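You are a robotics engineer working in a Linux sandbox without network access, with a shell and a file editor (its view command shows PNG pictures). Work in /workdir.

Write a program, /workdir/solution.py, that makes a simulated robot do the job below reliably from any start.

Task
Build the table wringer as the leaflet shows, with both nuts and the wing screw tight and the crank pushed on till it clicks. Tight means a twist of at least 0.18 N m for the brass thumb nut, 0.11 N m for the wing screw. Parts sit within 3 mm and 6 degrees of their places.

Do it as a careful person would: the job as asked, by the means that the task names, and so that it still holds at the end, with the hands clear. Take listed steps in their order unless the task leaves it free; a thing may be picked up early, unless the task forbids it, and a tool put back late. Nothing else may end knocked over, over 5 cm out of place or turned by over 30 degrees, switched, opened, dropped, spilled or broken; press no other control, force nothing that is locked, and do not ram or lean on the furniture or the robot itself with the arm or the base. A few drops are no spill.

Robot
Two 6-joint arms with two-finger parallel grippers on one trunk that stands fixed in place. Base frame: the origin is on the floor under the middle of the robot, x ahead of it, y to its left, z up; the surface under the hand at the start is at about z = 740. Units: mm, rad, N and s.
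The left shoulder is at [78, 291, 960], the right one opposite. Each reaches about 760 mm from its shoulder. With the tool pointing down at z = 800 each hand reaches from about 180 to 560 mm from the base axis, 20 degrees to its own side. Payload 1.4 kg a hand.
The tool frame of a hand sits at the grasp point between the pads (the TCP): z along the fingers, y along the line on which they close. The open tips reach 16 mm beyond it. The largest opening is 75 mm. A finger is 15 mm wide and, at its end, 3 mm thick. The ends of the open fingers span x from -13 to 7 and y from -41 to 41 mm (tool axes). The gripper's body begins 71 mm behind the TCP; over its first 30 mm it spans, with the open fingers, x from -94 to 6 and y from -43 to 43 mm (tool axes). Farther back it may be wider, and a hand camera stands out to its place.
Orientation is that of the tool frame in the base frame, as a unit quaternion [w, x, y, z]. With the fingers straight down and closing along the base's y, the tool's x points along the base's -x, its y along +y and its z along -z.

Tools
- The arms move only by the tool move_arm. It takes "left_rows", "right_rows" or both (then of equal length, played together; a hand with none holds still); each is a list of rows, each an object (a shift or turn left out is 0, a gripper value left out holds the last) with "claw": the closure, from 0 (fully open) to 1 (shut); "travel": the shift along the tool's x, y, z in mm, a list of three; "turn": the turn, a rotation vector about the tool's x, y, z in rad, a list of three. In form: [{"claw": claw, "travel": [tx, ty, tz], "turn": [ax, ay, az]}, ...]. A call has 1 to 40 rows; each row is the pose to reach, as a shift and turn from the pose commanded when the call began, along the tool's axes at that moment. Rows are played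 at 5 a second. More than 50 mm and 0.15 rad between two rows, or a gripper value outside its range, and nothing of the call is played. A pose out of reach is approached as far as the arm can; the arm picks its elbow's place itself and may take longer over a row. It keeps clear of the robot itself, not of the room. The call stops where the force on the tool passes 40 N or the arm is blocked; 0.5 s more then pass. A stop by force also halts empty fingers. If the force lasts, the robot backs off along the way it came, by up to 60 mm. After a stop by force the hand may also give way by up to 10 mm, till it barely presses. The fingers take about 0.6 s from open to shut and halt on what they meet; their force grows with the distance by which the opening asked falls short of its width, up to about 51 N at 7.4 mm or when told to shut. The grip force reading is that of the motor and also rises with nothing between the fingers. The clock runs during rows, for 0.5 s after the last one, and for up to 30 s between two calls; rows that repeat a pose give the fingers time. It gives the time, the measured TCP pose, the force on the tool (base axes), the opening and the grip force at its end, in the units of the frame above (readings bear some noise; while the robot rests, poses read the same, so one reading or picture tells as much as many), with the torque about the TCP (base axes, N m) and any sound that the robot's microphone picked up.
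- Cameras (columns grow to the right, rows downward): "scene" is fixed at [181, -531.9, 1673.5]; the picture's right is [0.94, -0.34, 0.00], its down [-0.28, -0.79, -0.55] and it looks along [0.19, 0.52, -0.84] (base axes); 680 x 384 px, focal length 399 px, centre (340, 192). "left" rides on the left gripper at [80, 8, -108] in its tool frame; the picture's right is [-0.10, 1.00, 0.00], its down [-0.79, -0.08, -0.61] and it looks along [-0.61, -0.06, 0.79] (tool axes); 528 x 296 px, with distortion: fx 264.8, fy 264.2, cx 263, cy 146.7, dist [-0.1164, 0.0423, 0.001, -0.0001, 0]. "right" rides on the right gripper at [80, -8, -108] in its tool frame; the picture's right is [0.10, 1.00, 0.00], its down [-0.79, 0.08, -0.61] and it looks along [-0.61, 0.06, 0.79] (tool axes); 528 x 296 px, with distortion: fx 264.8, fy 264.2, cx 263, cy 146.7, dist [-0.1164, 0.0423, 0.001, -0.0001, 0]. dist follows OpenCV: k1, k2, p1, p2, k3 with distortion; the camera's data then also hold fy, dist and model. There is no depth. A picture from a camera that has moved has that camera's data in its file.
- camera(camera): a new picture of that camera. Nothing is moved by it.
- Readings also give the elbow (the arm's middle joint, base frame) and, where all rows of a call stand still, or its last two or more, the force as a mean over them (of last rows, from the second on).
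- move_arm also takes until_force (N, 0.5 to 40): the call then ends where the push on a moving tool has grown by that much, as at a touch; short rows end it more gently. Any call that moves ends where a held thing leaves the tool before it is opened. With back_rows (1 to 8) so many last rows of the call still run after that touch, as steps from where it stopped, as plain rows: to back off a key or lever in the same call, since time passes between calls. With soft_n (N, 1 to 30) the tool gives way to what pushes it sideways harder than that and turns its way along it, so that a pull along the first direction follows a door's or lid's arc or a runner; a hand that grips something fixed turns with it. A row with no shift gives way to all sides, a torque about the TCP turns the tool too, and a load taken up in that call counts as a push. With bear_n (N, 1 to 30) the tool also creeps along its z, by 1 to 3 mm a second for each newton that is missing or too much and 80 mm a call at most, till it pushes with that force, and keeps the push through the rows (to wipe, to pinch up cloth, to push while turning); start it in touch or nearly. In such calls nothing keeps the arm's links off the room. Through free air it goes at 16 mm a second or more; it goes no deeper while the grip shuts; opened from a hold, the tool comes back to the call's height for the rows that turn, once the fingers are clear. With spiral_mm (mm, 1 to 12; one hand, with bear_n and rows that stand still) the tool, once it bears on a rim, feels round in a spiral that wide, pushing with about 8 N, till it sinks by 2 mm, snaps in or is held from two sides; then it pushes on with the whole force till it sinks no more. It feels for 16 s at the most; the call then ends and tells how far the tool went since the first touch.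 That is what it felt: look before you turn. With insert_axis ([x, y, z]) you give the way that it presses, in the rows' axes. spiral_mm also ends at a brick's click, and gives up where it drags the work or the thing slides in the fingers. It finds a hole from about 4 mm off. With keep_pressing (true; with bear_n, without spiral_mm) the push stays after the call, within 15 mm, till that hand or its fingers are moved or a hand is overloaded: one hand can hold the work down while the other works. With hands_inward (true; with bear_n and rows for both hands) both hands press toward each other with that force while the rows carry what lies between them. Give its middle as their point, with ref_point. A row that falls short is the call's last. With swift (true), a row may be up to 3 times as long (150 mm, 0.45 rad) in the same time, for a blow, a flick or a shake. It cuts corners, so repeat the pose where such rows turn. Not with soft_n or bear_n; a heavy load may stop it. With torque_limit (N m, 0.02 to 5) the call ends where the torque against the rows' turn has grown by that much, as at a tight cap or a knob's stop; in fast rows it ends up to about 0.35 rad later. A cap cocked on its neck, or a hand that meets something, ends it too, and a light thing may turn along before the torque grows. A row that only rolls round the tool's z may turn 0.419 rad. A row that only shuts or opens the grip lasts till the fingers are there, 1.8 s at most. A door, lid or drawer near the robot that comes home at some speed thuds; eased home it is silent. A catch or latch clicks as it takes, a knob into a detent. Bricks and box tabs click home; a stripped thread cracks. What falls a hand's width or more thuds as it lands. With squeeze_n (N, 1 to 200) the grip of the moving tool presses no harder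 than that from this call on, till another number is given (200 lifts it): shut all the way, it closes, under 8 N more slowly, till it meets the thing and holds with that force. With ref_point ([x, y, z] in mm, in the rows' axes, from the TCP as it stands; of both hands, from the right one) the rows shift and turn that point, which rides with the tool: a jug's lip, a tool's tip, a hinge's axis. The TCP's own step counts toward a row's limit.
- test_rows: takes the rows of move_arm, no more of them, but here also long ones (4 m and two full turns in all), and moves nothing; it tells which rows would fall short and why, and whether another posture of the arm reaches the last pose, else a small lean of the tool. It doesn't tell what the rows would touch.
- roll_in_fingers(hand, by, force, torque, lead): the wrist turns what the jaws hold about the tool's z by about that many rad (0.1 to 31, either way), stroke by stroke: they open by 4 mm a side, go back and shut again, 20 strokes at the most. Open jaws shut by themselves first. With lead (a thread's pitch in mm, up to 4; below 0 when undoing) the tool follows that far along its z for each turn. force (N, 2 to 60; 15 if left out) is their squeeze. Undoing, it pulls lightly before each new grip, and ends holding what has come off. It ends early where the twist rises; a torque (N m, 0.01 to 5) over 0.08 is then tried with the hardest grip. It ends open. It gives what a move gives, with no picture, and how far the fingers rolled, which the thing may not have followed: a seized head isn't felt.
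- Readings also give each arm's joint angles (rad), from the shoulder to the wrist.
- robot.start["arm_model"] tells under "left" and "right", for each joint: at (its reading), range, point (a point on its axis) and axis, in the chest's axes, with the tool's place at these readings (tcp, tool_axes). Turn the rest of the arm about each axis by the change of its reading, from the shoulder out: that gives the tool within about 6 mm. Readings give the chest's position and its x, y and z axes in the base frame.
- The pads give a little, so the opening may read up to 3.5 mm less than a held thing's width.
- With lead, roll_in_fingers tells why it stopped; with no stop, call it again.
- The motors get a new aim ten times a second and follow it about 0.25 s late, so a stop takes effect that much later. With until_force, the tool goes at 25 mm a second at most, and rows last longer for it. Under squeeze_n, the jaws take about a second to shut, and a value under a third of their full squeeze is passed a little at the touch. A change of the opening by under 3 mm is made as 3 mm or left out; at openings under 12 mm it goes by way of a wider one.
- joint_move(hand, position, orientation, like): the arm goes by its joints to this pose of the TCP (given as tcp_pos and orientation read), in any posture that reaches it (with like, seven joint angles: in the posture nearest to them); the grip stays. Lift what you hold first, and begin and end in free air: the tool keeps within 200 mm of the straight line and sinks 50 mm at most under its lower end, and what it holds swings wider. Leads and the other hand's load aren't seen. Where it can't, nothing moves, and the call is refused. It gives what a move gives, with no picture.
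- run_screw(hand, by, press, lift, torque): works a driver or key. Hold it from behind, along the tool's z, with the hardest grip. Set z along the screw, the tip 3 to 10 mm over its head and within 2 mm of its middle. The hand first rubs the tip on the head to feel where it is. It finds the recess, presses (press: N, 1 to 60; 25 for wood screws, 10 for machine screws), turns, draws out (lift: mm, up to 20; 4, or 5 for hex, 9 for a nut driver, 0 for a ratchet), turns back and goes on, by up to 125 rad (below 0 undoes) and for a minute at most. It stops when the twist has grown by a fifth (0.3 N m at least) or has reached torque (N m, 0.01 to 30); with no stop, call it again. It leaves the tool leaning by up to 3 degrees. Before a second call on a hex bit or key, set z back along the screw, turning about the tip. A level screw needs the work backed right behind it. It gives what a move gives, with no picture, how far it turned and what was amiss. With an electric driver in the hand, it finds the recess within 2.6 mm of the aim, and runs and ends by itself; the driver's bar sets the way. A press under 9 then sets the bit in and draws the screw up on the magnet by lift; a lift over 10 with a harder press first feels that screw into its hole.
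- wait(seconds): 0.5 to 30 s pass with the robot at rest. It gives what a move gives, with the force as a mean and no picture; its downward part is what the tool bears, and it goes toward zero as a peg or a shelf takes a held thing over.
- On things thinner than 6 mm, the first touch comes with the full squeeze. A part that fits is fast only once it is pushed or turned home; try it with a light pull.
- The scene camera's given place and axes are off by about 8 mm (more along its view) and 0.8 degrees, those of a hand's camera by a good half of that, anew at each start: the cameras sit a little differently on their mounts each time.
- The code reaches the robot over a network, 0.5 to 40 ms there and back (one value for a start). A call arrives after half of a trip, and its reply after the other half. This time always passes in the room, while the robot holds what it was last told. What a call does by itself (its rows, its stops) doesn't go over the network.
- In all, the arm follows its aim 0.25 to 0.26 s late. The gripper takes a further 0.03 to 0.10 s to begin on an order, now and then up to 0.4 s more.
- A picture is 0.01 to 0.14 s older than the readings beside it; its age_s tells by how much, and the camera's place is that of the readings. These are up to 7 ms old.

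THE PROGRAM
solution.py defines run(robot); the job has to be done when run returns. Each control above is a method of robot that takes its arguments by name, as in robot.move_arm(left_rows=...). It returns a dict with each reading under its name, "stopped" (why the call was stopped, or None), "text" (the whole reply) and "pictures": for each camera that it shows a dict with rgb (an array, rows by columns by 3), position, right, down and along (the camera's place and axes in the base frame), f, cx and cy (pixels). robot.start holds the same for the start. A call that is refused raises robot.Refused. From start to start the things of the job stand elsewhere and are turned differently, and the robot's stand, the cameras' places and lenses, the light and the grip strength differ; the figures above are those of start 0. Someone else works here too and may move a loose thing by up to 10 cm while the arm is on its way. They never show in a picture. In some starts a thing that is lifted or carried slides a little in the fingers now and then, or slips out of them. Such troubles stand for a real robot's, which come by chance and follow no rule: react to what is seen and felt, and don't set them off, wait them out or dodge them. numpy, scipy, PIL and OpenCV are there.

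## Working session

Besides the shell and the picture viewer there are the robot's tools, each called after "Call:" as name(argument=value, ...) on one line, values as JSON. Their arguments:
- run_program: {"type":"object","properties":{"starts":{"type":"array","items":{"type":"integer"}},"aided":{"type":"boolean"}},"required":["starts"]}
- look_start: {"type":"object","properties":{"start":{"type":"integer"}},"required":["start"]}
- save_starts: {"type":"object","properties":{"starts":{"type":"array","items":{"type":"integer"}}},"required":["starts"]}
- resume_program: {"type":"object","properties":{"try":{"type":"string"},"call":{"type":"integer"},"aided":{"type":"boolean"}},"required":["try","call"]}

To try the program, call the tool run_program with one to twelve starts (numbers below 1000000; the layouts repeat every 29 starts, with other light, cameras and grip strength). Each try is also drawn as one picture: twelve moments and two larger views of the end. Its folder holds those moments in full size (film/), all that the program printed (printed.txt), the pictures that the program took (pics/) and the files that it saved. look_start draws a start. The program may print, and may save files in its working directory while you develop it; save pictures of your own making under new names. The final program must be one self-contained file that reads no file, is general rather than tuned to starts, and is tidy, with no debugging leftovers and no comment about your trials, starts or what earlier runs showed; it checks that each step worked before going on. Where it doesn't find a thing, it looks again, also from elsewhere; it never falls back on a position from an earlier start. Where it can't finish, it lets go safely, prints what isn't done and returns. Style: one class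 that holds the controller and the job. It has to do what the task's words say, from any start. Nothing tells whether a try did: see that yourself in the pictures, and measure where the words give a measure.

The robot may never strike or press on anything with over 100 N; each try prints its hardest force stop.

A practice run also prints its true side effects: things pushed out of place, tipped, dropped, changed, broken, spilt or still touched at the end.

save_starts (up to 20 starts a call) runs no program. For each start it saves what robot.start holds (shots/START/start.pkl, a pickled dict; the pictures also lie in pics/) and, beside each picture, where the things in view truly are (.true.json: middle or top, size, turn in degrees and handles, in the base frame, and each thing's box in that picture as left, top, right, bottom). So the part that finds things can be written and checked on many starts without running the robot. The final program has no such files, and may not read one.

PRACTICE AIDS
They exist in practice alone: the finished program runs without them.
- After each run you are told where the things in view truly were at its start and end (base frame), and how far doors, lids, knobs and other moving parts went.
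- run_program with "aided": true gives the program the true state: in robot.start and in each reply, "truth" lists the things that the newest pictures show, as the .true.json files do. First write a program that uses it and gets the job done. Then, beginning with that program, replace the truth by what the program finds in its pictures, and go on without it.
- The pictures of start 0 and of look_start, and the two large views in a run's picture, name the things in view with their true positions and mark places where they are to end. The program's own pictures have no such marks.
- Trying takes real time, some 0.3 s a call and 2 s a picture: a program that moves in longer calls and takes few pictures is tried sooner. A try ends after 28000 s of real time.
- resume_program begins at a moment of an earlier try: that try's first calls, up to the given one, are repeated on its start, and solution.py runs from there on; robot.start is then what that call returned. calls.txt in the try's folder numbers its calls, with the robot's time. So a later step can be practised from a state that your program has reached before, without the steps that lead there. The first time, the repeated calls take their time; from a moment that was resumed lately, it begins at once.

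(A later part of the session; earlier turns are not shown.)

View /workdir/tmp/a.png

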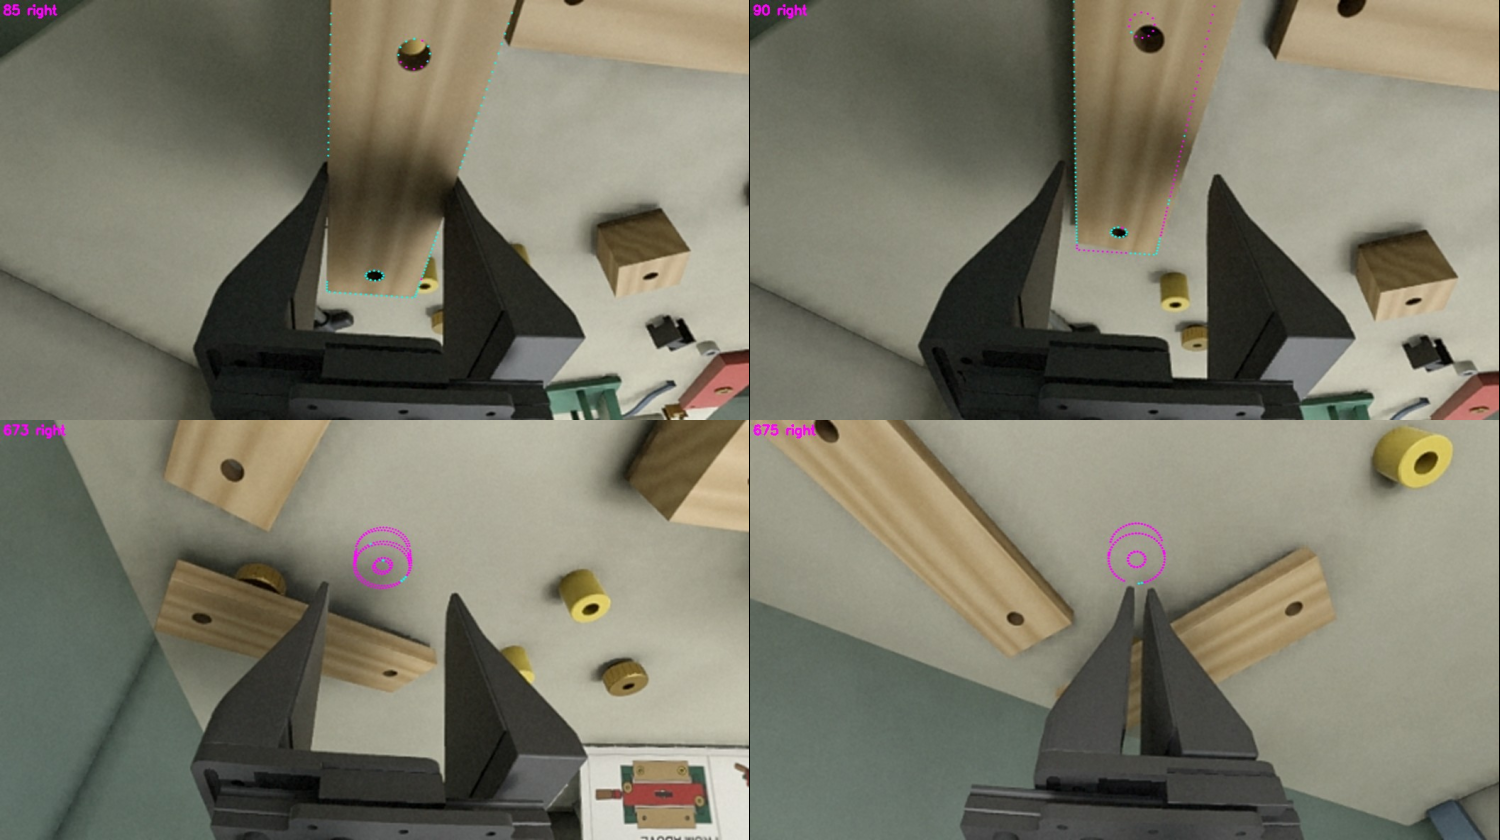

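```bash
cd /workdir && ls && wc -l src/*.py && cat mkfinal.sh mk.sh && cat src/l_hands.py
```

```text
__pycache__
dev
k0.py
lay.py
mk.sh
mkfinal.sh
pics
runs
shots
solution.py
src
src_043
start0
tmp
tools_up.py
    30 src/a_head.py
    94 src/b_geometry.py
   134 src/c_arm.py
   125 src/d_shapes.py
   143 src/e_parts.py
   331 src/f_picture.py
   232 src/fz_grips.py
   131 src/g_filter.py
   186 src/h_find.py
   268 src/i_motion.py
   275 src/j_plan.py
   243 src/k_survey.py
   173 src/l_hands.py
   283 src/m_walk.py
   481 src/n_job.py
     4 src/z_run.py
  3133 total
#!/bin/bash
cd /workdir; cat src/[a-z]*.py > solution.py; python3 -m py_compile solution.py && wc -l solution.py
#!/bin/bash
# mk.sh script.py [checkpoints]
cd /workdir; cat src/[a-y]*.py > solution.py; echo >> solution.py; cat dev/hooks.py >> solution.py
S=$1; shift; echo -n "CK=[" >> solution.py; for c in "$@"; do echo -n "'$(ls /workdir/runs/$c*)'," >> solution.py; done; echo "]" >> solution.py
cat $S >> solution.py; python3 -m py_compile solution.py && grep -n "^CK=" solution.py
    # -- picking up and putting down ------------------------------------------------------------

    def approach(self, hand, target, tolerance=1.2, tries=3, step=4.0):
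        """Goes slowly to a pose, and makes up for what the readings say is missing."""
        if not self.move(hand, [self.backed(target, 16), target], (12, step), hold=1, until_force=26):
            self.mishaps[hand].append(target)
            raise self.halted(hand)
        for _ in range(tries):
            miss = target[:3, 3] - self.tool(hand)[:3, 3]
            if norm(miss) < tolerance:
                break
            self.play(hand, [shift(0.6 * miss * min(1, 4 / norm(miss))) @ self.order[hand]], hold=1)
        if norm((target - self.tool(hand))[:3, 3]) > 10:
            self.mishaps[hand].append(target)
            self.move(hand, self.backed(self.tool(hand), 20), 8)
            raise Setback(f"the {hand} hand does not get to where it was sent")

    def grasp(self, thing, leg):
        """Shuts the fingers on a thing; gives the pose at which they were sent to it."""
        hand, width = leg.hand, GRIPS[thing.kind].width
        turn = inv(leg.start.pose) @ leg.start.poses[leg.first]

        def target():
            return thing.pose @ turn @ leg.grip

        openings = np.minimum(width + np.array([24, 17, 10, 7]), OPEN)
        room = [self.clearance(hand, np.array([target(), self.backed(target(), 20)]), w, [thing]).min()
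                for w in openings]
        opening = openings[np.argmax(np.minimum(room, 5))]
        self.travel(hand, self.backed(target(), 40), opening)
        self.find_again(thing, hand)
        self.approach(hand, target(), 1.8, 2)
        self.set_fingers(hand, 0)
        if not width - 4.5 < self.width(hand) < width + 2.5 + toppled(thing):
            self.set_fingers(hand, opening)
            self.move(hand, self.backed(target(), 40), 10)
            self.doubt(thing, 12, 0.15)
            self.mishaps[hand].append(target())
            raise Setback(f"the grip on the {thing.kind} missed")
        held = inv(self.tool(hand)) @ thing.pose @ turn
        slip = untwist(held @ leg.grip) * (1, 0, 1, 0, 1, 0)
        thing.held = thing.gripped = twist(slip) @ inv(leg.grip)
        if not thing.seat:
            thing.home = self.resting(thing, thing.pose)
        thing.hand, thing.seat, thing.askew, thing.grip, self.load[hand] = hand, None, False, leg.grip, thing
        return target()

    def pick(self, thing, leg):
        hand, tool = leg.hand, self.grasp(thing, leg)
        self.move(hand, shift(leg.start.way[1:]) @ tool, [8] + [20] * (len(leg.start.way) - 2))
        fit = self.check_load(hand, self.look(hand))
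        if fit.share < 0.4 and fit.count > 40 and thing.model.radius > 70:
            self.move(hand, self.raised(hand, self.tool(hand), 25), 8)
            if self.check_load(hand, self.look(hand)).share < 0.4:
                thing.askew = True
                raise Setback(f"the {thing.kind} can't be made out in the fingers")

    def press(self, hand):
        """Bears down with the fingertips; gives how far it had to aim below them."""
        before = self.reply[hand + "_force"][2]
        for mm in range(6, 25, 3):
            self.play(hand, [shift(0, 0, -3 if mm > 6 else -6) @ self.order[hand]], hold=1)
            if self.reply[hand + "_force"][2] > max(before, 0) + 7:
                break
        return mm

    def tug(self, thing, choices):
        """Brings a thing that has no proper grip to a better place, by a rough hold."""
        best = min(choices, key=lambda choice: choice.cost + min(self.cost_there(thing, choice.way), 8))
        hand, sort, grip = best.hand, best.sort, inv(thing.pose) @ best.tool
        self.travel(hand, self.backed(best.tool, 35), sort.width)
        self.find_again(thing, hand)
        tool = thing.pose @ grip
        self.approach(hand, tool, 1.8, 2)
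        self.mishaps[hand].append(tool)
        path = np.array([best.up, best.way + best.up, best.way])
        if "press" in sort.manner:
            tool = shift(0, 0, -self.press(hand)) @ tool
        if "pinch" in sort.manner:
            self.set_fingers(hand, 0, squeeze_n=20)
        if sort.manner != "pinch":
            path = path + np.outer((0, 9, 3), unit(best.way))
        if self.width(hand) > 0.6 or thing.kind in ("pan", "beam"):
            self.move(hand, shift(path) @ tool, (6, 8, 6))
            thing.pose = shift(best.way) @ thing.pose
        self.set_fingers(hand, sort.width, squeeze_n=200)
        self.move(hand, self.backed(self.tool(hand), np.array([[15], [70]])), (6, 15))
        thing.lost = True
        self.collect([self.look(hand)])
        self.recover()

    def find_again(self, thing, hand):
        """Measures the thing that a hand is about to take; failing that, from elsewhere."""
        self.settle(hand)
        self.loosen(thing, 1.5, 1.5 / thing.model.radius)
        corners = apply(thing.pose, thing.model.corners)
        fit = self.locate(self.look(hand), thing, 0.65, insist=True)
        if not fit.good:
            here, opening = self.truly(hand, self.order[hand]), self.opening[hand]
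            pic = self.look_at(apply(thing.pose, thing.model.points), [hand])
            fit = self.locate(pic, thing, 0.65, insist=True)
            fit.good = fit.good or (thing.begun and thing.model.radius > 60 and self.fit_askew(pic, thing))
            self.travel(hand, here, opening)
            self.settle(hand)
        if not fit.good:
            thing.lost = True
        if thing.lost or norm(apply(thing.pose, thing.model.corners) - corners).max() > 25:
            raise Setback(f"the {thing.kind} is not where it was")

    def check_load(self, hand, pic):
        """Finds how the thing sits in the fingers; tells whether it could be made out."""
        thing, back, others = self.load[hand], inv(self.mount[hand]), self.occluders(pic, self.load[hand])
        J = untwist(inv(thing.gripped) @ twist(1e-4 * np.eye(6)) @ thing.gripped).T / 1e-4
        spread = J @ np.diag(np.array([1.5, 0.3, 1.2, 0.012, 0.04, 0.012]) ** 2) @ J.T + thing.model.slack
        fit = fit_edges(pic, thing.model, back @ thing.gripped, spread, others, back @ thing.held,
                        (5, 3, 2.5))
        rad = 1.5 / np.clip(thing.model.radius, 40, 60)
        for poor, mm, turns in ((0.75, 1.5, rad * np.arange(-10, 11)), (0.65, 1.5, rad * np.arange(-20, 21, 2)),
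                                (0.55, 3, np.arange(-1.2, 1.2, 0.015))):
            if fit.share < poor:
                x, z, turn = grid(np.arange(-9, 9.1, mm), np.arange(-4.5, 15.1, mm), turns)
                slides = inv(thing.held) @ shift(x, 0, z) @ about((0, 0, 8), spin("y", turn)) @ thing.held
                other = seek(pic, thing.model, back @ thing.held, slides, spread, others)
                if other.share > max(fit.share + 0.15, 0.74) and (other.count > 35 or "roller" in thing.kind):
                    fit, thing.gripped = other, self.mount[hand] @ other.T
        if fit.share > 0.6:
            thing.held, thing.askew = self.mount[hand] @ fit.T, False
        return fit

    def let_go(self, hand, pose, slack, doubt=(2.0, 0.03)):
        """Opens the fingers and draws back; the thing is then expected at a pose."""
        thing = self.load[hand]
        self.set_fingers(hand, self.width(hand) + slack + 2)
        thing.pose, thing.hand, self.load[hand] = pose, None, None
        self.doubt(thing, *doubt)
        tool = self.truly(hand, self.order[hand])
        self.move(hand, [self.backed(tool, 14), self.backed(tool, 38)], [6, 15], hold=1)
        self.settle(hand)

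    def set_down(self, thing, place, pose):
        """Lays a thing down level; one that has turned too far in the fingers, on its lowest edge."""
        hand, hover = thing.hand, shift(place.way[-1]) @ pose @ thing.grip
        self.travel(hand, self.raised(hand, hover, 0.6 * thing.model.radius) if thing.askew else hover)
        self.settle(hand)
        self.check_load(hand, self.look(hand))
        target = pose @ inv(thing.held)
        if thing.askew or not self.feasible(hand, np.array([target, self.backed(target, 35)]), 0.01):
            target = pose @ thing.grip
            low = [apply(T, thing.model.corners)[:, 2].min() for T in (pose, target @ thing.held)]
            target = shift(0, 0, max(low[0] - low[1], 0)) @ target
        if self.move(hand, shift(0, 0, 12) @ target, 12, hold=0, until_force=26):
            self.move(hand, shift(0, 0, -1) @ target, 4, hold=1, until_force=26)
        if (self.tool(hand) - target)[2, 3] > 10 and not thing.askew:
            self.mishaps[hand].append(target)
            raise self.halted(hand)
        self.let_go(hand, place.pose, 10, (3, 0.05))
        thing.lost, thing.askew = not self.locate(self.look(hand), thing).good and thing.askew, False

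    def feasible(self, hand, tools, margin=0.04):
        """Whether a hand, as it is, can take all of some poses."""
        return (self.reach(hand, tools).min() > margin
                and self.clearance(hand, tools, self.width(hand), alone=True).min() > 0)

    def put_back(self, thing):
        """Sets a thing down where it was taken from, or else on any place that the grip allows."""
        for place in [thing.home] + self.stopovers(thing):
            for pose in place.poses:
                if (self.feasible(thing.hand, shift(place.way) @ pose @ thing.grip)
                        and self.headroom(thing, pose[None])[0] > 1
                        and not self.shunned(thing.hand, pose @ thing.grip) > 2.5):
                    return self.set_down(thing, place, pose)
        raise Setback(f"there is no place to put down the {thing.kind}")
```

```bash
cd /workdir && cat src/n_job.py src/z_run.py
```

```text
    # -- putting parts in -----------------------------------------------------------------------

    def bring(self, thing, goal):
        """Picks a thing up with a grip that suits its goal, if need be by way of other places."""
        for _ in range(8):
            cost = self.pick_cost(thing)
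            choices = list(self.tug_choices(thing)) if cost > POOR else []
            if choices:
                self.tug(thing, choices)
                continue
            if np.isinf(cost):
                thing.lost = not thing.seat
                raise Setback(f"the {thing.kind} is out of reach")
            leg = self.plan(thing, goal)[0]
            self.pick(thing, leg)
            if leg.end is goal:
                return leg
            self.set_down(thing, leg.end, leg.end.poses[leg.last])
        raise Setback(f"the {thing.kind} does not get nearer to its place")

    def seat_tool(self, leg, mm):
        """The tool's pose that holds a leg's part at a distance from its seat."""
        return (self.frame.pose @ shift(mm * leg.spot.axis + leg.aside) @ leg.spot.pose @ leg.turn
                @ inv(leg.thing.held))

    def offset(self, leg):
        """The way from the seat to the held part, in the frame's axes."""
        return (inv(self.frame.pose) @ self.tool(leg.hand) @ leg.thing.held - leg.spot.pose)[:3, 3]

    def level(self, leg):
        return self.offset(leg) @ leg.spot.axis

    def advance(self, leg, way, steer=False, step=4, **options):
        """Shifts a part along the frame's axes; the order keeps its lead on the lagging arm.

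        Steering also makes up for what the part is off the line into its seat."""
        hand, tool, held = leg.hand, self.tool(leg.hand), leg.thing.held
        motion = shift(self.frame.pose[:3, :3] @ way)
        if steer:
            part, goal = tool @ held, self.seat_tool(leg, self.level(leg)) @ held
            turn = spin("z", 0.6 * yaw_of(goal @ inv(part)) * (leg.thing.model.radius > 70))
            motion = motion @ shift(0.8 * (goal - part)[:3, 3]) @ about(part[:3, 3], turn)
        here, there = self.aim(hand, np.array([tool, motion @ tool]))
        order = there @ inv(here) @ self.order[hand]
        return self.play(hand, self.line(self.order[hand], [order], step), hold=1, **options)

    def creep(self, leg, axis, mm, steer_above=np.inf, free_above=np.inf):
        """Leads a part down an axis in small steps, to a level; tells whether it got there."""
        levels, step = [self.offset(leg) @ axis], 2.5 if axis[2] else 4.5
        while levels[-1] > mm + 1:
            self.advance(leg, -min(step, levels[-1] - mm + step - 2) * axis, levels[-1] > steer_above)
            levels.append(self.offset(leg) @ axis)
            push = self.reply[leg.hand + "_force"] @ self.frame.pose[:3, :3] @ axis
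            patience = 6 if levels[-1] > free_above else 3
            stuck = len(levels) >= patience and levels[-patience] - levels[-1] < 1.5
            if levels[-1] > mm + 1 and (push > 16 or stuck):
                return False
        return True

    def feel(self, leg, mm):
        """Feels round with a part that has caught; tells whether it then sank in below a level."""
        hand = leg.hand
        self.relax(hand)
        way = -leg.spot.axis @ self.frame.pose[:3, :3].T @ self.tool(hand)[:3, :3]
        self.play(hand, [self.order[hand]], hold=0, bear_n=7, spiral_mm=5, insert_axis=way.tolist())
        self.order[hand] = self.reading(hand)
        self.shake(hand, 0.4 * DEG)
        return self.level(leg) < mm and norm(np.cross(self.offset(leg), leg.spot.axis)) < 8

    def centre(self, leg):
        """Finds the middle of a roller's play between the cheeks by feel; its ends are out of sight."""
        along, ends = np.array([1.0, 0, 0]), []
        self.advance(leg, (leg.spot.touches[0] - 15 - self.level(leg)) * leg.spot.axis)
        for side, mm in ((1, 7), (-1, 19)):
            self.advance(leg, side * mm * along)
            self.creep(leg, -side * along, -18)
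            ends.append(self.offset(leg)[0])
        tool, thing = self.tool(leg.hand), leg.thing
        if ends[0] - ends[1] < 22:
            thing.held = thing.gripped = (inv(tool) @ shift(-np.mean(ends) * self.frame.pose[:3, 0])
                                          @ tool @ thing.held)
        self.advance(leg, 12 * along)

    def line_up(self, leg):
        """Looks at the part and the frame together."""
        pic = self.look(leg.hand)
        if not self.anchor(pic) and self.misplaced(pic):
            self.jolted.add(leg.hand)
            raise Setback("the frame is not where it was")
        fit = self.check_load(leg.hand, pic)
        if fit.share < 0.4 and fit.count > 40 and self.level(leg) > leg.spot.touches[0]:
            leg.thing.askew = True
            raise Setback(f"the {leg.thing.kind} can't be made out in the fingers")
        slid = untwist(leg.thing.held @ leg.thing.grip)
        if norm(slid[:3]) + 40 * norm(slid[3:]) > 6 and not self.feasible(
                leg.hand, np.array([self.seat_tool(leg, mm) for mm in (self.level(leg), leg.drop)]), 0.02):
            raise Setback(f"the {leg.thing.kind} has slid in the fingers")

    def lead_in(self, leg):
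        """Leads a part past each point at which it may catch; tells whether it got to its seat."""
        spot, end, seen = leg.spot, leg.drop or leg.spot.rest - 1, np.inf
        touches = [touch for touch in spot.touches if touch > end]
        deep = spot.rest + np.clip(min(spot.touches) - spot.rest - 5.5, 2, 4.5)
        deep = max(min(spot.touches) - 12, leg.drop + 4) if leg.drop else deep
        for touch in touches + [end]:
            last, mm = touch == end, max(touch - 6, end)
            if last:
                leg.aside = spot.bias
            way = self.level(leg) - touch - (5 if last else 9)
            count = int(np.ceil((way - 2) / 20))
            clear = all(self.advance(leg, -way / count * spot.axis, True, 6, until_force=22)
                        for _ in range(count))
            if clear and touch < seen - 40 and not last:
                seen = touch
                self.line_up(leg)
            limits = (-np.inf, np.inf) if last else (touch + 1, touch + 2)
            if not (clear and self.creep(leg, spot.axis, mm, *limits)):
                if self.level(leg) < deep:
                    break
                if not self.feel(leg, max(mm - 3, deep)):
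                    return False
            if "roller" in spot.kind and touch == touches[0]:
                self.centre(leg)
        if self.level(leg) < leg.drop - 5 and leg.drop:
            self.advance(leg, (leg.drop - self.level(leg)) * spot.axis, True)
        return True

    def on_pins(self, leg):
        """Looks whether both holes of a board have sunk below the tips of their pins."""
        self.shake(leg.hand, 0.4 * DEG)
        self.line_up(leg)
        board = inv(self.frame.pose @ leg.spot.pose) @ self.tool(leg.hand) @ leg.thing.held
        return apply(board, np.outer(SIGNS, (PIN_X, 0, 0)))[:, 2].max() < leg.spot.touches[0] - 2.5

    def insert(self, thing, leg, spot):
        """Brings a part into its seat, trying a little aside where it catches, and lets go of it."""
        leg.thing, leg.spot, leg.aside = thing, spot, np.zeros(3)
        release, turn = inv(leg.end.pose) @ (leg.end.poses[leg.last], leg.end.ends[leg.last])
        leg.turn, leg.drop = shift(-release[:3, 3]) @ release, round(norm(release[:3, 3]), 3)
        hovers = np.array([self.seat_tool(leg, spot.free + more) for more in (24, 12, 0)])
        self.travel(leg.hand, next((T for T in hovers if self.feasible(leg.hand, T[None], 0.06)), hovers[-1]))
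        self.settle(leg.hand)
        try:
            self.line_up(leg)
            self.advance(leg, np.zeros(3), True)
            sight = (self.tool(leg.hand) @ self.mount[leg.hand])[:3, 2] @ self.frame.pose[:3, :3]
            sight = (2.5, 0, 0) if "roller" in spot.kind else unit(sight * (1 - spot.axis))
            for _ in ASIDES:
                leg.aside = np.multiply(ASIDES[thing.snags % len(ASIDES)], sight)
                thing.snags += 1
                if self.lead_in(leg) and (spot.kind != "board" or self.on_pins(leg)):
                    if spot.kind == "crank":
                        self.relax(leg.hand)
                    pose = self.frame.pose @ shift(spot.rest * spot.axis + leg.aside) @ spot.pose @ (
                        np.eye(4) if spot.kind == "crank" else turn)
                    self.let_go(leg.hand, pose, leg.end.slack)
                    return self.attach(thing, spot, pose)
                if leg.hand in self.jolted:
                    break
                self.advance(leg, (spot.touches[0] + 14 - self.level(leg)) * spot.axis, step=6)
                self.settle(leg.hand)
                self.advance(leg, (spot.touches[0] + 12 - self.level(leg)) * spot.axis, True)
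            raise Setback(f"the {thing.kind} does not go in")
        except Setback:
            if thing.hand:
                self.mishaps[leg.hand].append(self.seat_tool(leg, leg.drop))
                self.advance(leg, (spot.free - self.level(leg)) * spot.axis, step=8)
            raise

    def gauge(self, pic, thing, heights):
        """Measures the way from a part's seat to the part, trying some heights.

        Gives that way, or None, and whether the part would have had to show in its seat."""
        anchored = self.anchor(pic)
        back, others = inv(self.eye(pic)), self.occluders(pic, thing)
        axis = self.frame.pose[:3, :3] @ thing.seat.axis
        turns = WOBBLES.get(thing.kind, np.eye(4)[None])
        *sideways, lengthwise, k = grid((-1.5, 0, 1.5), (-1.5, 0, 1.5), np.arange(-4, 4.1), range(len(turns)))
        motions = shift(*np.roll([*sideways, lengthwise], int(thing.seat.axis[0]), 0)) @ turns[k]
        spread = np.diag([1.0] * 3 + [(1 / thing.model.radius) ** 2] * 3) + thing.model.slack
        fits = []
        for height in heights:
            T = back @ shift((height - self.height(thing)) * axis) @ thing.pose
            fits.append(seek(pic, thing.model, T, motions, spread, others))
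            if fits[-1].share > 0.8 and fits[-1].count > 35:
                break
        merits = [(fit.share - 0.1 * (k > 0)) * (fit.count >= 12) for k, fit in enumerate(fits)]
        if max(merits) <= 0.6:
            return None, anchored and fits[0].count > 30
        pose = inv(back) @ fits[np.argmax(merits)].T
        offset = (inv(self.frame.pose) @ pose - thing.seat.pose)[:3, 3]
        way = (pose - thing.pose)[:3, 3]
        thing.pose = (shift(way if thing.kind in LOOSE else way @ axis * axis) @ thing.pose
                      @ spin("z", yaw_of(inv(thing.pose) @ pose) * (thing.kind == "screw")))
        return offset, True

    def inspect(self, thing, hand):
        """Tells whether a part sits in its place; a doubt is settled by views from elsewhere."""
        spot, votes, blanks = thing.seat, [], 0
        heights = np.r_[spot.rest, np.arange(spot.rest + 8, spot.touches[0] + 4, 8)]
        points = apply(thing.pose, thing.model.points)
        for view in range(thing.kind == "spring", 7):
            pic = self.look_at(points) if view else self.look(hand)
            offset, exposed = self.gauge(pic, thing, heights)
            if offset is not None:
                sits = offset @ spot.axis < spot.rest + 6 and norm(offset[:2]) < LOOSE.get(thing.kind, np.inf)
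                votes.append(1 if sits else -1)
            elif exposed:
                blanks += 1
                if blanks > 1 and not votes and self.find_beside(pic, thing):
                    return False
            if sum(votes) in (1, -2) or blanks == 4:
                break
        thing.lost = not votes
        return sum(votes) > 0

    def find_beside(self, pic, thing):
        """Looks whether a collar or guide stands beside its pin."""
        if thing.kind not in ("collar", "guide"):
            return False
        eye, (x, y) = self.eye(pic), grid(*[np.arange(-42, 42.1, 1.5)] * 2)
        fit = seek(pic, thing.model, inv(eye) @ self.frame.pose @ thing.seat.pose,
                   shift(x, y, 0)[np.hypot(x, y) > 11], np.diag([2, 2, 0.3, 1e-4, 1e-4, 1e-4]),
                   self.occluders(pic, thing))
        way = (eye @ fit.T - self.frame.pose @ thing.seat.pose)[:3, 3] * (1, 1, 0)
        found = fit.share > 0.8 and fit.count > 35 and norm(way) > 11
        if found:
            thing.pose = shift(way) @ self.frame.pose @ thing.seat.pose
        return found

    def make_room(self, block):
        """Shifts the top roller from under a block that rests on its end, then back to the middle."""
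        roller = self.all_of("top roller")[0]
        spot, place = roller.seat, self.rate(roller, self.resting(roller, roller.pose))
        for leg in self.chain(roller, [place, place])[1]:
            leg.thing, leg.spot, ends = roller, spot, []
            away = np.array([-np.sign(block.seat.pose[0, 3]), 0, 0])
            self.grasp(roller, leg)
            for axis in (-away, away):
                self.relax(leg.hand)
                self.creep(leg, axis, -18)
                ends.append(self.offset(leg) @ away)
            self.relax(leg.hand)
            self.creep(leg, -away, -np.mean(ends) - 1.5)
            self.relax(leg.hand)
            self.let_go(leg.hand, self.frame.pose @ spot.pose, 10)
            self.attach(roller, spot, roller.pose)
            block.sits = self.inspect(block, leg.hand)

    def turning(self, thing, spot):
        """The hand, the grip and the range of angles with which a nut or screw is best turned."""
        thread, choices = THREADS[thing.kind], []
        angles = np.arange(144) * 5 * DEG
        for hand, tilt in product(HANDS, (0, 10, 20, 30)):
            grip = grips([(0, 0, thread.height)], (0,), (tilt,), 0, (thread.depth,)).poses[0]
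            tools = self.frame.pose @ spot.pose @ spin("z", angles[:72]) @ grip
            good = self.reach(hand, np.stack([tools, shift(0, 0, spot.rest) @ tools])).min(0) > 0.07
            if good.any():
                good[good] = self.clearance(hand, tools[good], thread.opening, [thing], alone=True) > 4
                runs = np.flatnonzero(np.r_[True, ~np.tile(good, 2), True]) - 1
                k = np.diff(runs).argmax()
                low, high = angles[runs[k] + 1], angles[runs[k + 1] - 1]
                arc = min(high - low, np.pi)
                arc -= (arc + 1e-6) % thread.sector - 1e-6
                choices.append(Record(hand=hand, grip=grip, arc=arc, low=(low + high - arc) / 2,
                                      merit=arc / DEG - tilt))
        best = max(choices, key=lambda choice: choice.merit, default=None)
        return best if best and best.arc > 85 * DEG else None

    def tighten(self, thing, spot):
        """Turns a nut or screw down, stroke by stroke, till it resists with the twist asked for."""
        thread, way = THREADS[thing.kind], self.turning(thing, spot)
        if way is None:
            raise Setback(f"no hand can turn the {thing.kind}")
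        hand, middle, high = way.hand, way.low + way.arc / 2, way.low + way.arc + 0.05

        def tools(angles):
            at = shift(thing.pose[:3, 3]) @ spin("z", yaw_of(self.frame.pose) + angles)
            return at @ way.grip

        def arc(a, b, step):
            return self.aim(hand, tools(np.linspace(a, b, int(abs(b - a) / step) + 2)[1:]))

        self.travel(hand, self.raised(hand, tools(middle), 35), thread.opening)
        self.settle(hand)
        self.gauge(self.look(hand), thing, [self.height(thing)])
        self.approach(hand, tools(middle), 2, 1, 8)
        angle, friction, held, tight = middle, [], True, False
        for stroke in range(int((self.height(thing) + 6) / PITCH * 2 * np.pi / way.arc)):
            if stroke % 5 == 4:
                self.gauge(self.look(hand), thing, [self.height(thing)])
            start = high - (high - yaw_of(inv(self.frame.pose) @ thing.pose)) % thread.sector
            self.play(hand, arc(angle, start, 0.26), hold=1, swift=True)
            self.set_fingers(hand, 0, squeeze_n=30)
            angle, held = start, self.width(hand) > thread.least
            if held:
                step = 0.13 if self.height(thing) > 2 else 0.08
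                free = self.play(hand, arc(start, way.low, step), hold=0, torque_limit=0.15)
                angle = way.low if free else middle + wrap(yaw_of(self.tool(hand) @ inv(tools(middle))))
                friction += [self.reply[hand + "_torque"][2]] * free
                enough, twists = np.clip(np.median(friction + [0.1]), 0.05, 0.2) + thread.twist, [0]
                while not (tight or free) and angle > way.low - 0.1:
                    angle -= 0.05
                    self.move(hand, tools(angle), hold=1)
                    twists.append(self.reply[hand + "_torque"][2])
                    tight = min(twists[-2:]) >= enough
            self.set_fingers(hand, thread.opening, squeeze_n=200)
            sunk = min(PITCH * (start - angle) / 2 / np.pi, max(self.height(thing), 0))
            thing.pose = shift(0, 0, -sunk) @ thing.pose @ spin("z", angle - start)
            if tight or not held:
                break
        self.play(hand, arc(angle, middle, 0.11), hold=0)
        self.move(hand, self.raised(hand, tools(middle), 35), 8)
        if not held:
            thing.sits = self.inspect(thing, hand)
        if not tight:
            raise Setback(f"the {thing.kind} does not get tight")

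    def pushing(self, crank, spot):
        """The best way to push on the crank's hub, as a leg; None if there is none."""
        tools, axis = self.frame.pose @ spot.pose @ PUSHES.poses, self.frame.pose[:3, 0]
        ways, best = shift(np.outer((-2, 30, -45), axis))[:, None] @ tools, (np.inf, None)
        for hand in HANDS:
            margin = self.reach(hand, ways).min(0)
            costs = PUSHES.costs + 2 * np.maximum(1 - margin / 0.25, 0) ** 2 + softness(hand, tools, axis) / 2
            for k in np.argsort(np.where(margin > 0.04, costs, np.inf))[:min((margin > 0.04).sum(), 120)]:
                gap = self.clearance(hand, ways[:2, k], 0, [crank] + self.all_of("wooden roller"), alone=True)
                cost = costs[k] + 3 * max(1 - gap.min() / 15, 0) ** 2
                if gap.min() > 4 and cost < best[0]:
                    best = cost, Record(hand=hand, spot=spot, aside=np.zeros(3), turn=np.eye(4), cost=cost,
                                        thing=Record(held=inv(PUSHES.poses[k]), model=crank.model))
        return best[1]

    def click_home(self, crank, spot):
        """Pushes the crank, which hangs loosely on its shaft, along the shaft till it clicks."""
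        leg = self.pushing(crank, spot)
        if leg is None:
            raise Setback("no hand can push the crank home")
        self.travel(leg.hand, self.seat_tool(leg, 30), 0)
        self.settle(leg.hand)
        self.anchor(self.look(leg.hand))
        for _ in range(33):
            if (not self.advance(leg, -4 * spot.axis, True, 3) or self.clicked or self.level(leg) < -14
                    or self.reply[leg.hand + "_force"] @ self.frame.pose[:3, 0] > 33):
                break
        self.move(leg.hand, self.seat_tool(leg, 30), 8)
        crank.sits = self.inspect(crank, leg.hand)
        if not (crank.sits and self.clicked):
            raise Setback("the crank does not click home")

    def height(self, thing):
        """How far a part in the frame is known to be from its seat."""
        return apply(inv(self.frame.pose), thing.pose[:3, 3]) @ thing.seat.axis - (
            thing.seat.pose[:3, 3] @ thing.seat.axis)

    def install(self, spot):
        """Brings one part to its seat, and sees to it that it sits there."""
        if not any(t.seat for t in self.things) and apart(self.station[None], self.frame.pose[None]) > 40:
            self.place_frame()
        thing = next((thing for thing in self.things if thing.seat is spot), None)
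        if thing is None or not (thing.sits or np.isinf(self.pick_cost(thing))):
            thing = thing or min((t for t in self.all_of(spot.kind) if not t.seat),
                                 key=lambda t: (not (t.begun and self.handy(t)), self.pick_cost(t)))
            thing.begun = True
            leg, self.clicked = self.bring(thing, self.seating(spot, wary=True)), False
            self.insert(thing, leg, spot)
            thing.sits = spot.kind == "crank" or self.inspect(thing, leg.hand)
            if spot.kind == "block" and not (thing.sits or thing.lost) and self.height(thing) < 26:
                self.make_room(thing)
            if not thing.sits:
                raise Setback(f"the {thing.kind} does not sit in its place")
            if not spot.rest and spot.kind != "crank":
                thing.pose = shift(0, 0, -self.height(thing)) @ thing.pose
        if spot.kind in THREADS:
            self.tighten(thing, spot)
        elif spot.kind == "crank" and not self.clicked:
            self.click_home(thing, spot)

    def review(self, spot):
        """Looks whether a loose part still sits in its place, and puts it in anew if it does not."""
        for thing in self.things:
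            if thing.seat is spot and thing.sits:
                thing.sits = self.inspect(thing, "left")
        self.recover()
        self.install(spot)

    # -- the job --------------------------------------------------------------------------------

    def search(self):
        """Looks for the things that have fallen or were moved, beginning where they were last."""
        lost = [thing.pose[:3, 3] for thing in self.things if thing.lost]
        if self.missing():
            away = norm(CELLS[:, None, :2] - np.array(lost)[:, :2]).min(1) if lost else abs(CELLS[:, 1]) / 8
            odds = np.exp(-(away / 110) ** 2) + 0.03 * np.exp(-(away / 350) ** 2) + 0.004
            self.comb(odds * (apply_planes(self.table, CELLS) < 0), [], 20)

    def check_round(self, point):
        """Looks whether the things round a place where a hand has knocked still lie as they did."""
        near = [t for t in self.things if t.kind in (*GRIPS, "holder") and not (t.seat or t.lost)
                and norm((apply(t.pose, t.model.middle) - point)[:2]) < 140 + t.model.radius / 2]
        misses = {id(thing): 0 for thing in near}
        for _ in range(3):
            if near:
                pic = self.look_at(np.concatenate([apply(t.pose, t.model.points[::8]) for t in near]))
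                self.anchor(pic)
                fits = [self.locate(pic, thing, insist=True) for thing in near]
                for thing, fit in zip(near, fits):
                    misses[id(thing)] += fit.count > 30
                near = [thing for thing, fit in zip(near, fits) if not fit.good]
        for thing in near:
            thing.lost = misses[id(thing)] > 1

    def recover(self):
        """Frees a hand that was stopped, puts back what a hand holds, and finds what is lost."""
        jolted, self.jolted = self.jolted, set()
        for hand in jolted:
            self.shaken = True
            self.knocks.append(self.tool(hand)[:3, 3])
            self.move(hand, self.raised(hand, self.tool(hand), 60), 8, until_force=18)
        for thing in filter(None, self.load.values()):
            self.put_back(thing)
        if self.shaken:
            self.refind_frame()
        while self.knocks:
            self.check_round(self.knocks.pop())
        self.search()
        for thing in self.things:
            if thing.lost and (thing.seat or thing.kind == "holder"):
                thing.lost = False
                thing.sits = bool(thing.seat) and self.inspect(thing, "left")
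        if self.missing():
            raise Setback("not found: " + ", ".join(self.missing()))
        self.tell_ends(*self.all_of("wooden roller"))

    def persist(self, action, *arguments, tries=10):
        """Does a step; after a setback it puts things in order and begins the step anew."""
        for attempt in range(1, tries + 1):
            try:
                self.recover()
                return action(*arguments)
            except Setback as setback:
                print(f"Setback: {setback}.")
                if attempt == tries:
                    raise

    def release(self, hand):
        """Puts back what a hand holds; failing that, lowers it on to whatever is under it."""
        try:
            self.put_back(self.load[hand])
        except Setback:
            if self.load[hand]:
                self.move(hand, shift(0, 0, TABLE - self.tool(hand)[2, 3]) @ self.tool(hand), 5, until_force=15)
                self.let_go(hand, self.tool(hand) @ self.load[hand].held, 10)

    def withdraw(self):
        """Sets down what the hands hold, and takes them out of the way."""
        for hand in sorted(HANDS, key=lambda hand: not self.load[hand]):
            try:
                if self.load[hand]:
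                    self.release(hand)
                self.go(hand, PARKED[hand])
            except Setback as setback:
                print(f"The {hand} hand stays where it is: {setback}.")

    def work(self):
        """Does the job, or tells what is left of it."""
        spots = [spot for step in STEPS for spot in step]
        try:
            self.learn_cameras()
            self.survey()
            self.persist(self.place_frame)
            while spots:
                self.persist(self.install, spots[0])
                spots.pop(0)
            for spot in STEPS[-3][:1] + STEPS[-2]:
                self.persist(self.review, spot)
            print("The wringer is built.")
        except Exception as trouble:
            print(f"Stopped, as {trouble}. Not done: " + ", ".join(spot.kind for spot in spots) + ".")
        self.withdraw()



def run(robot):
    Wringer(robot).work()
```

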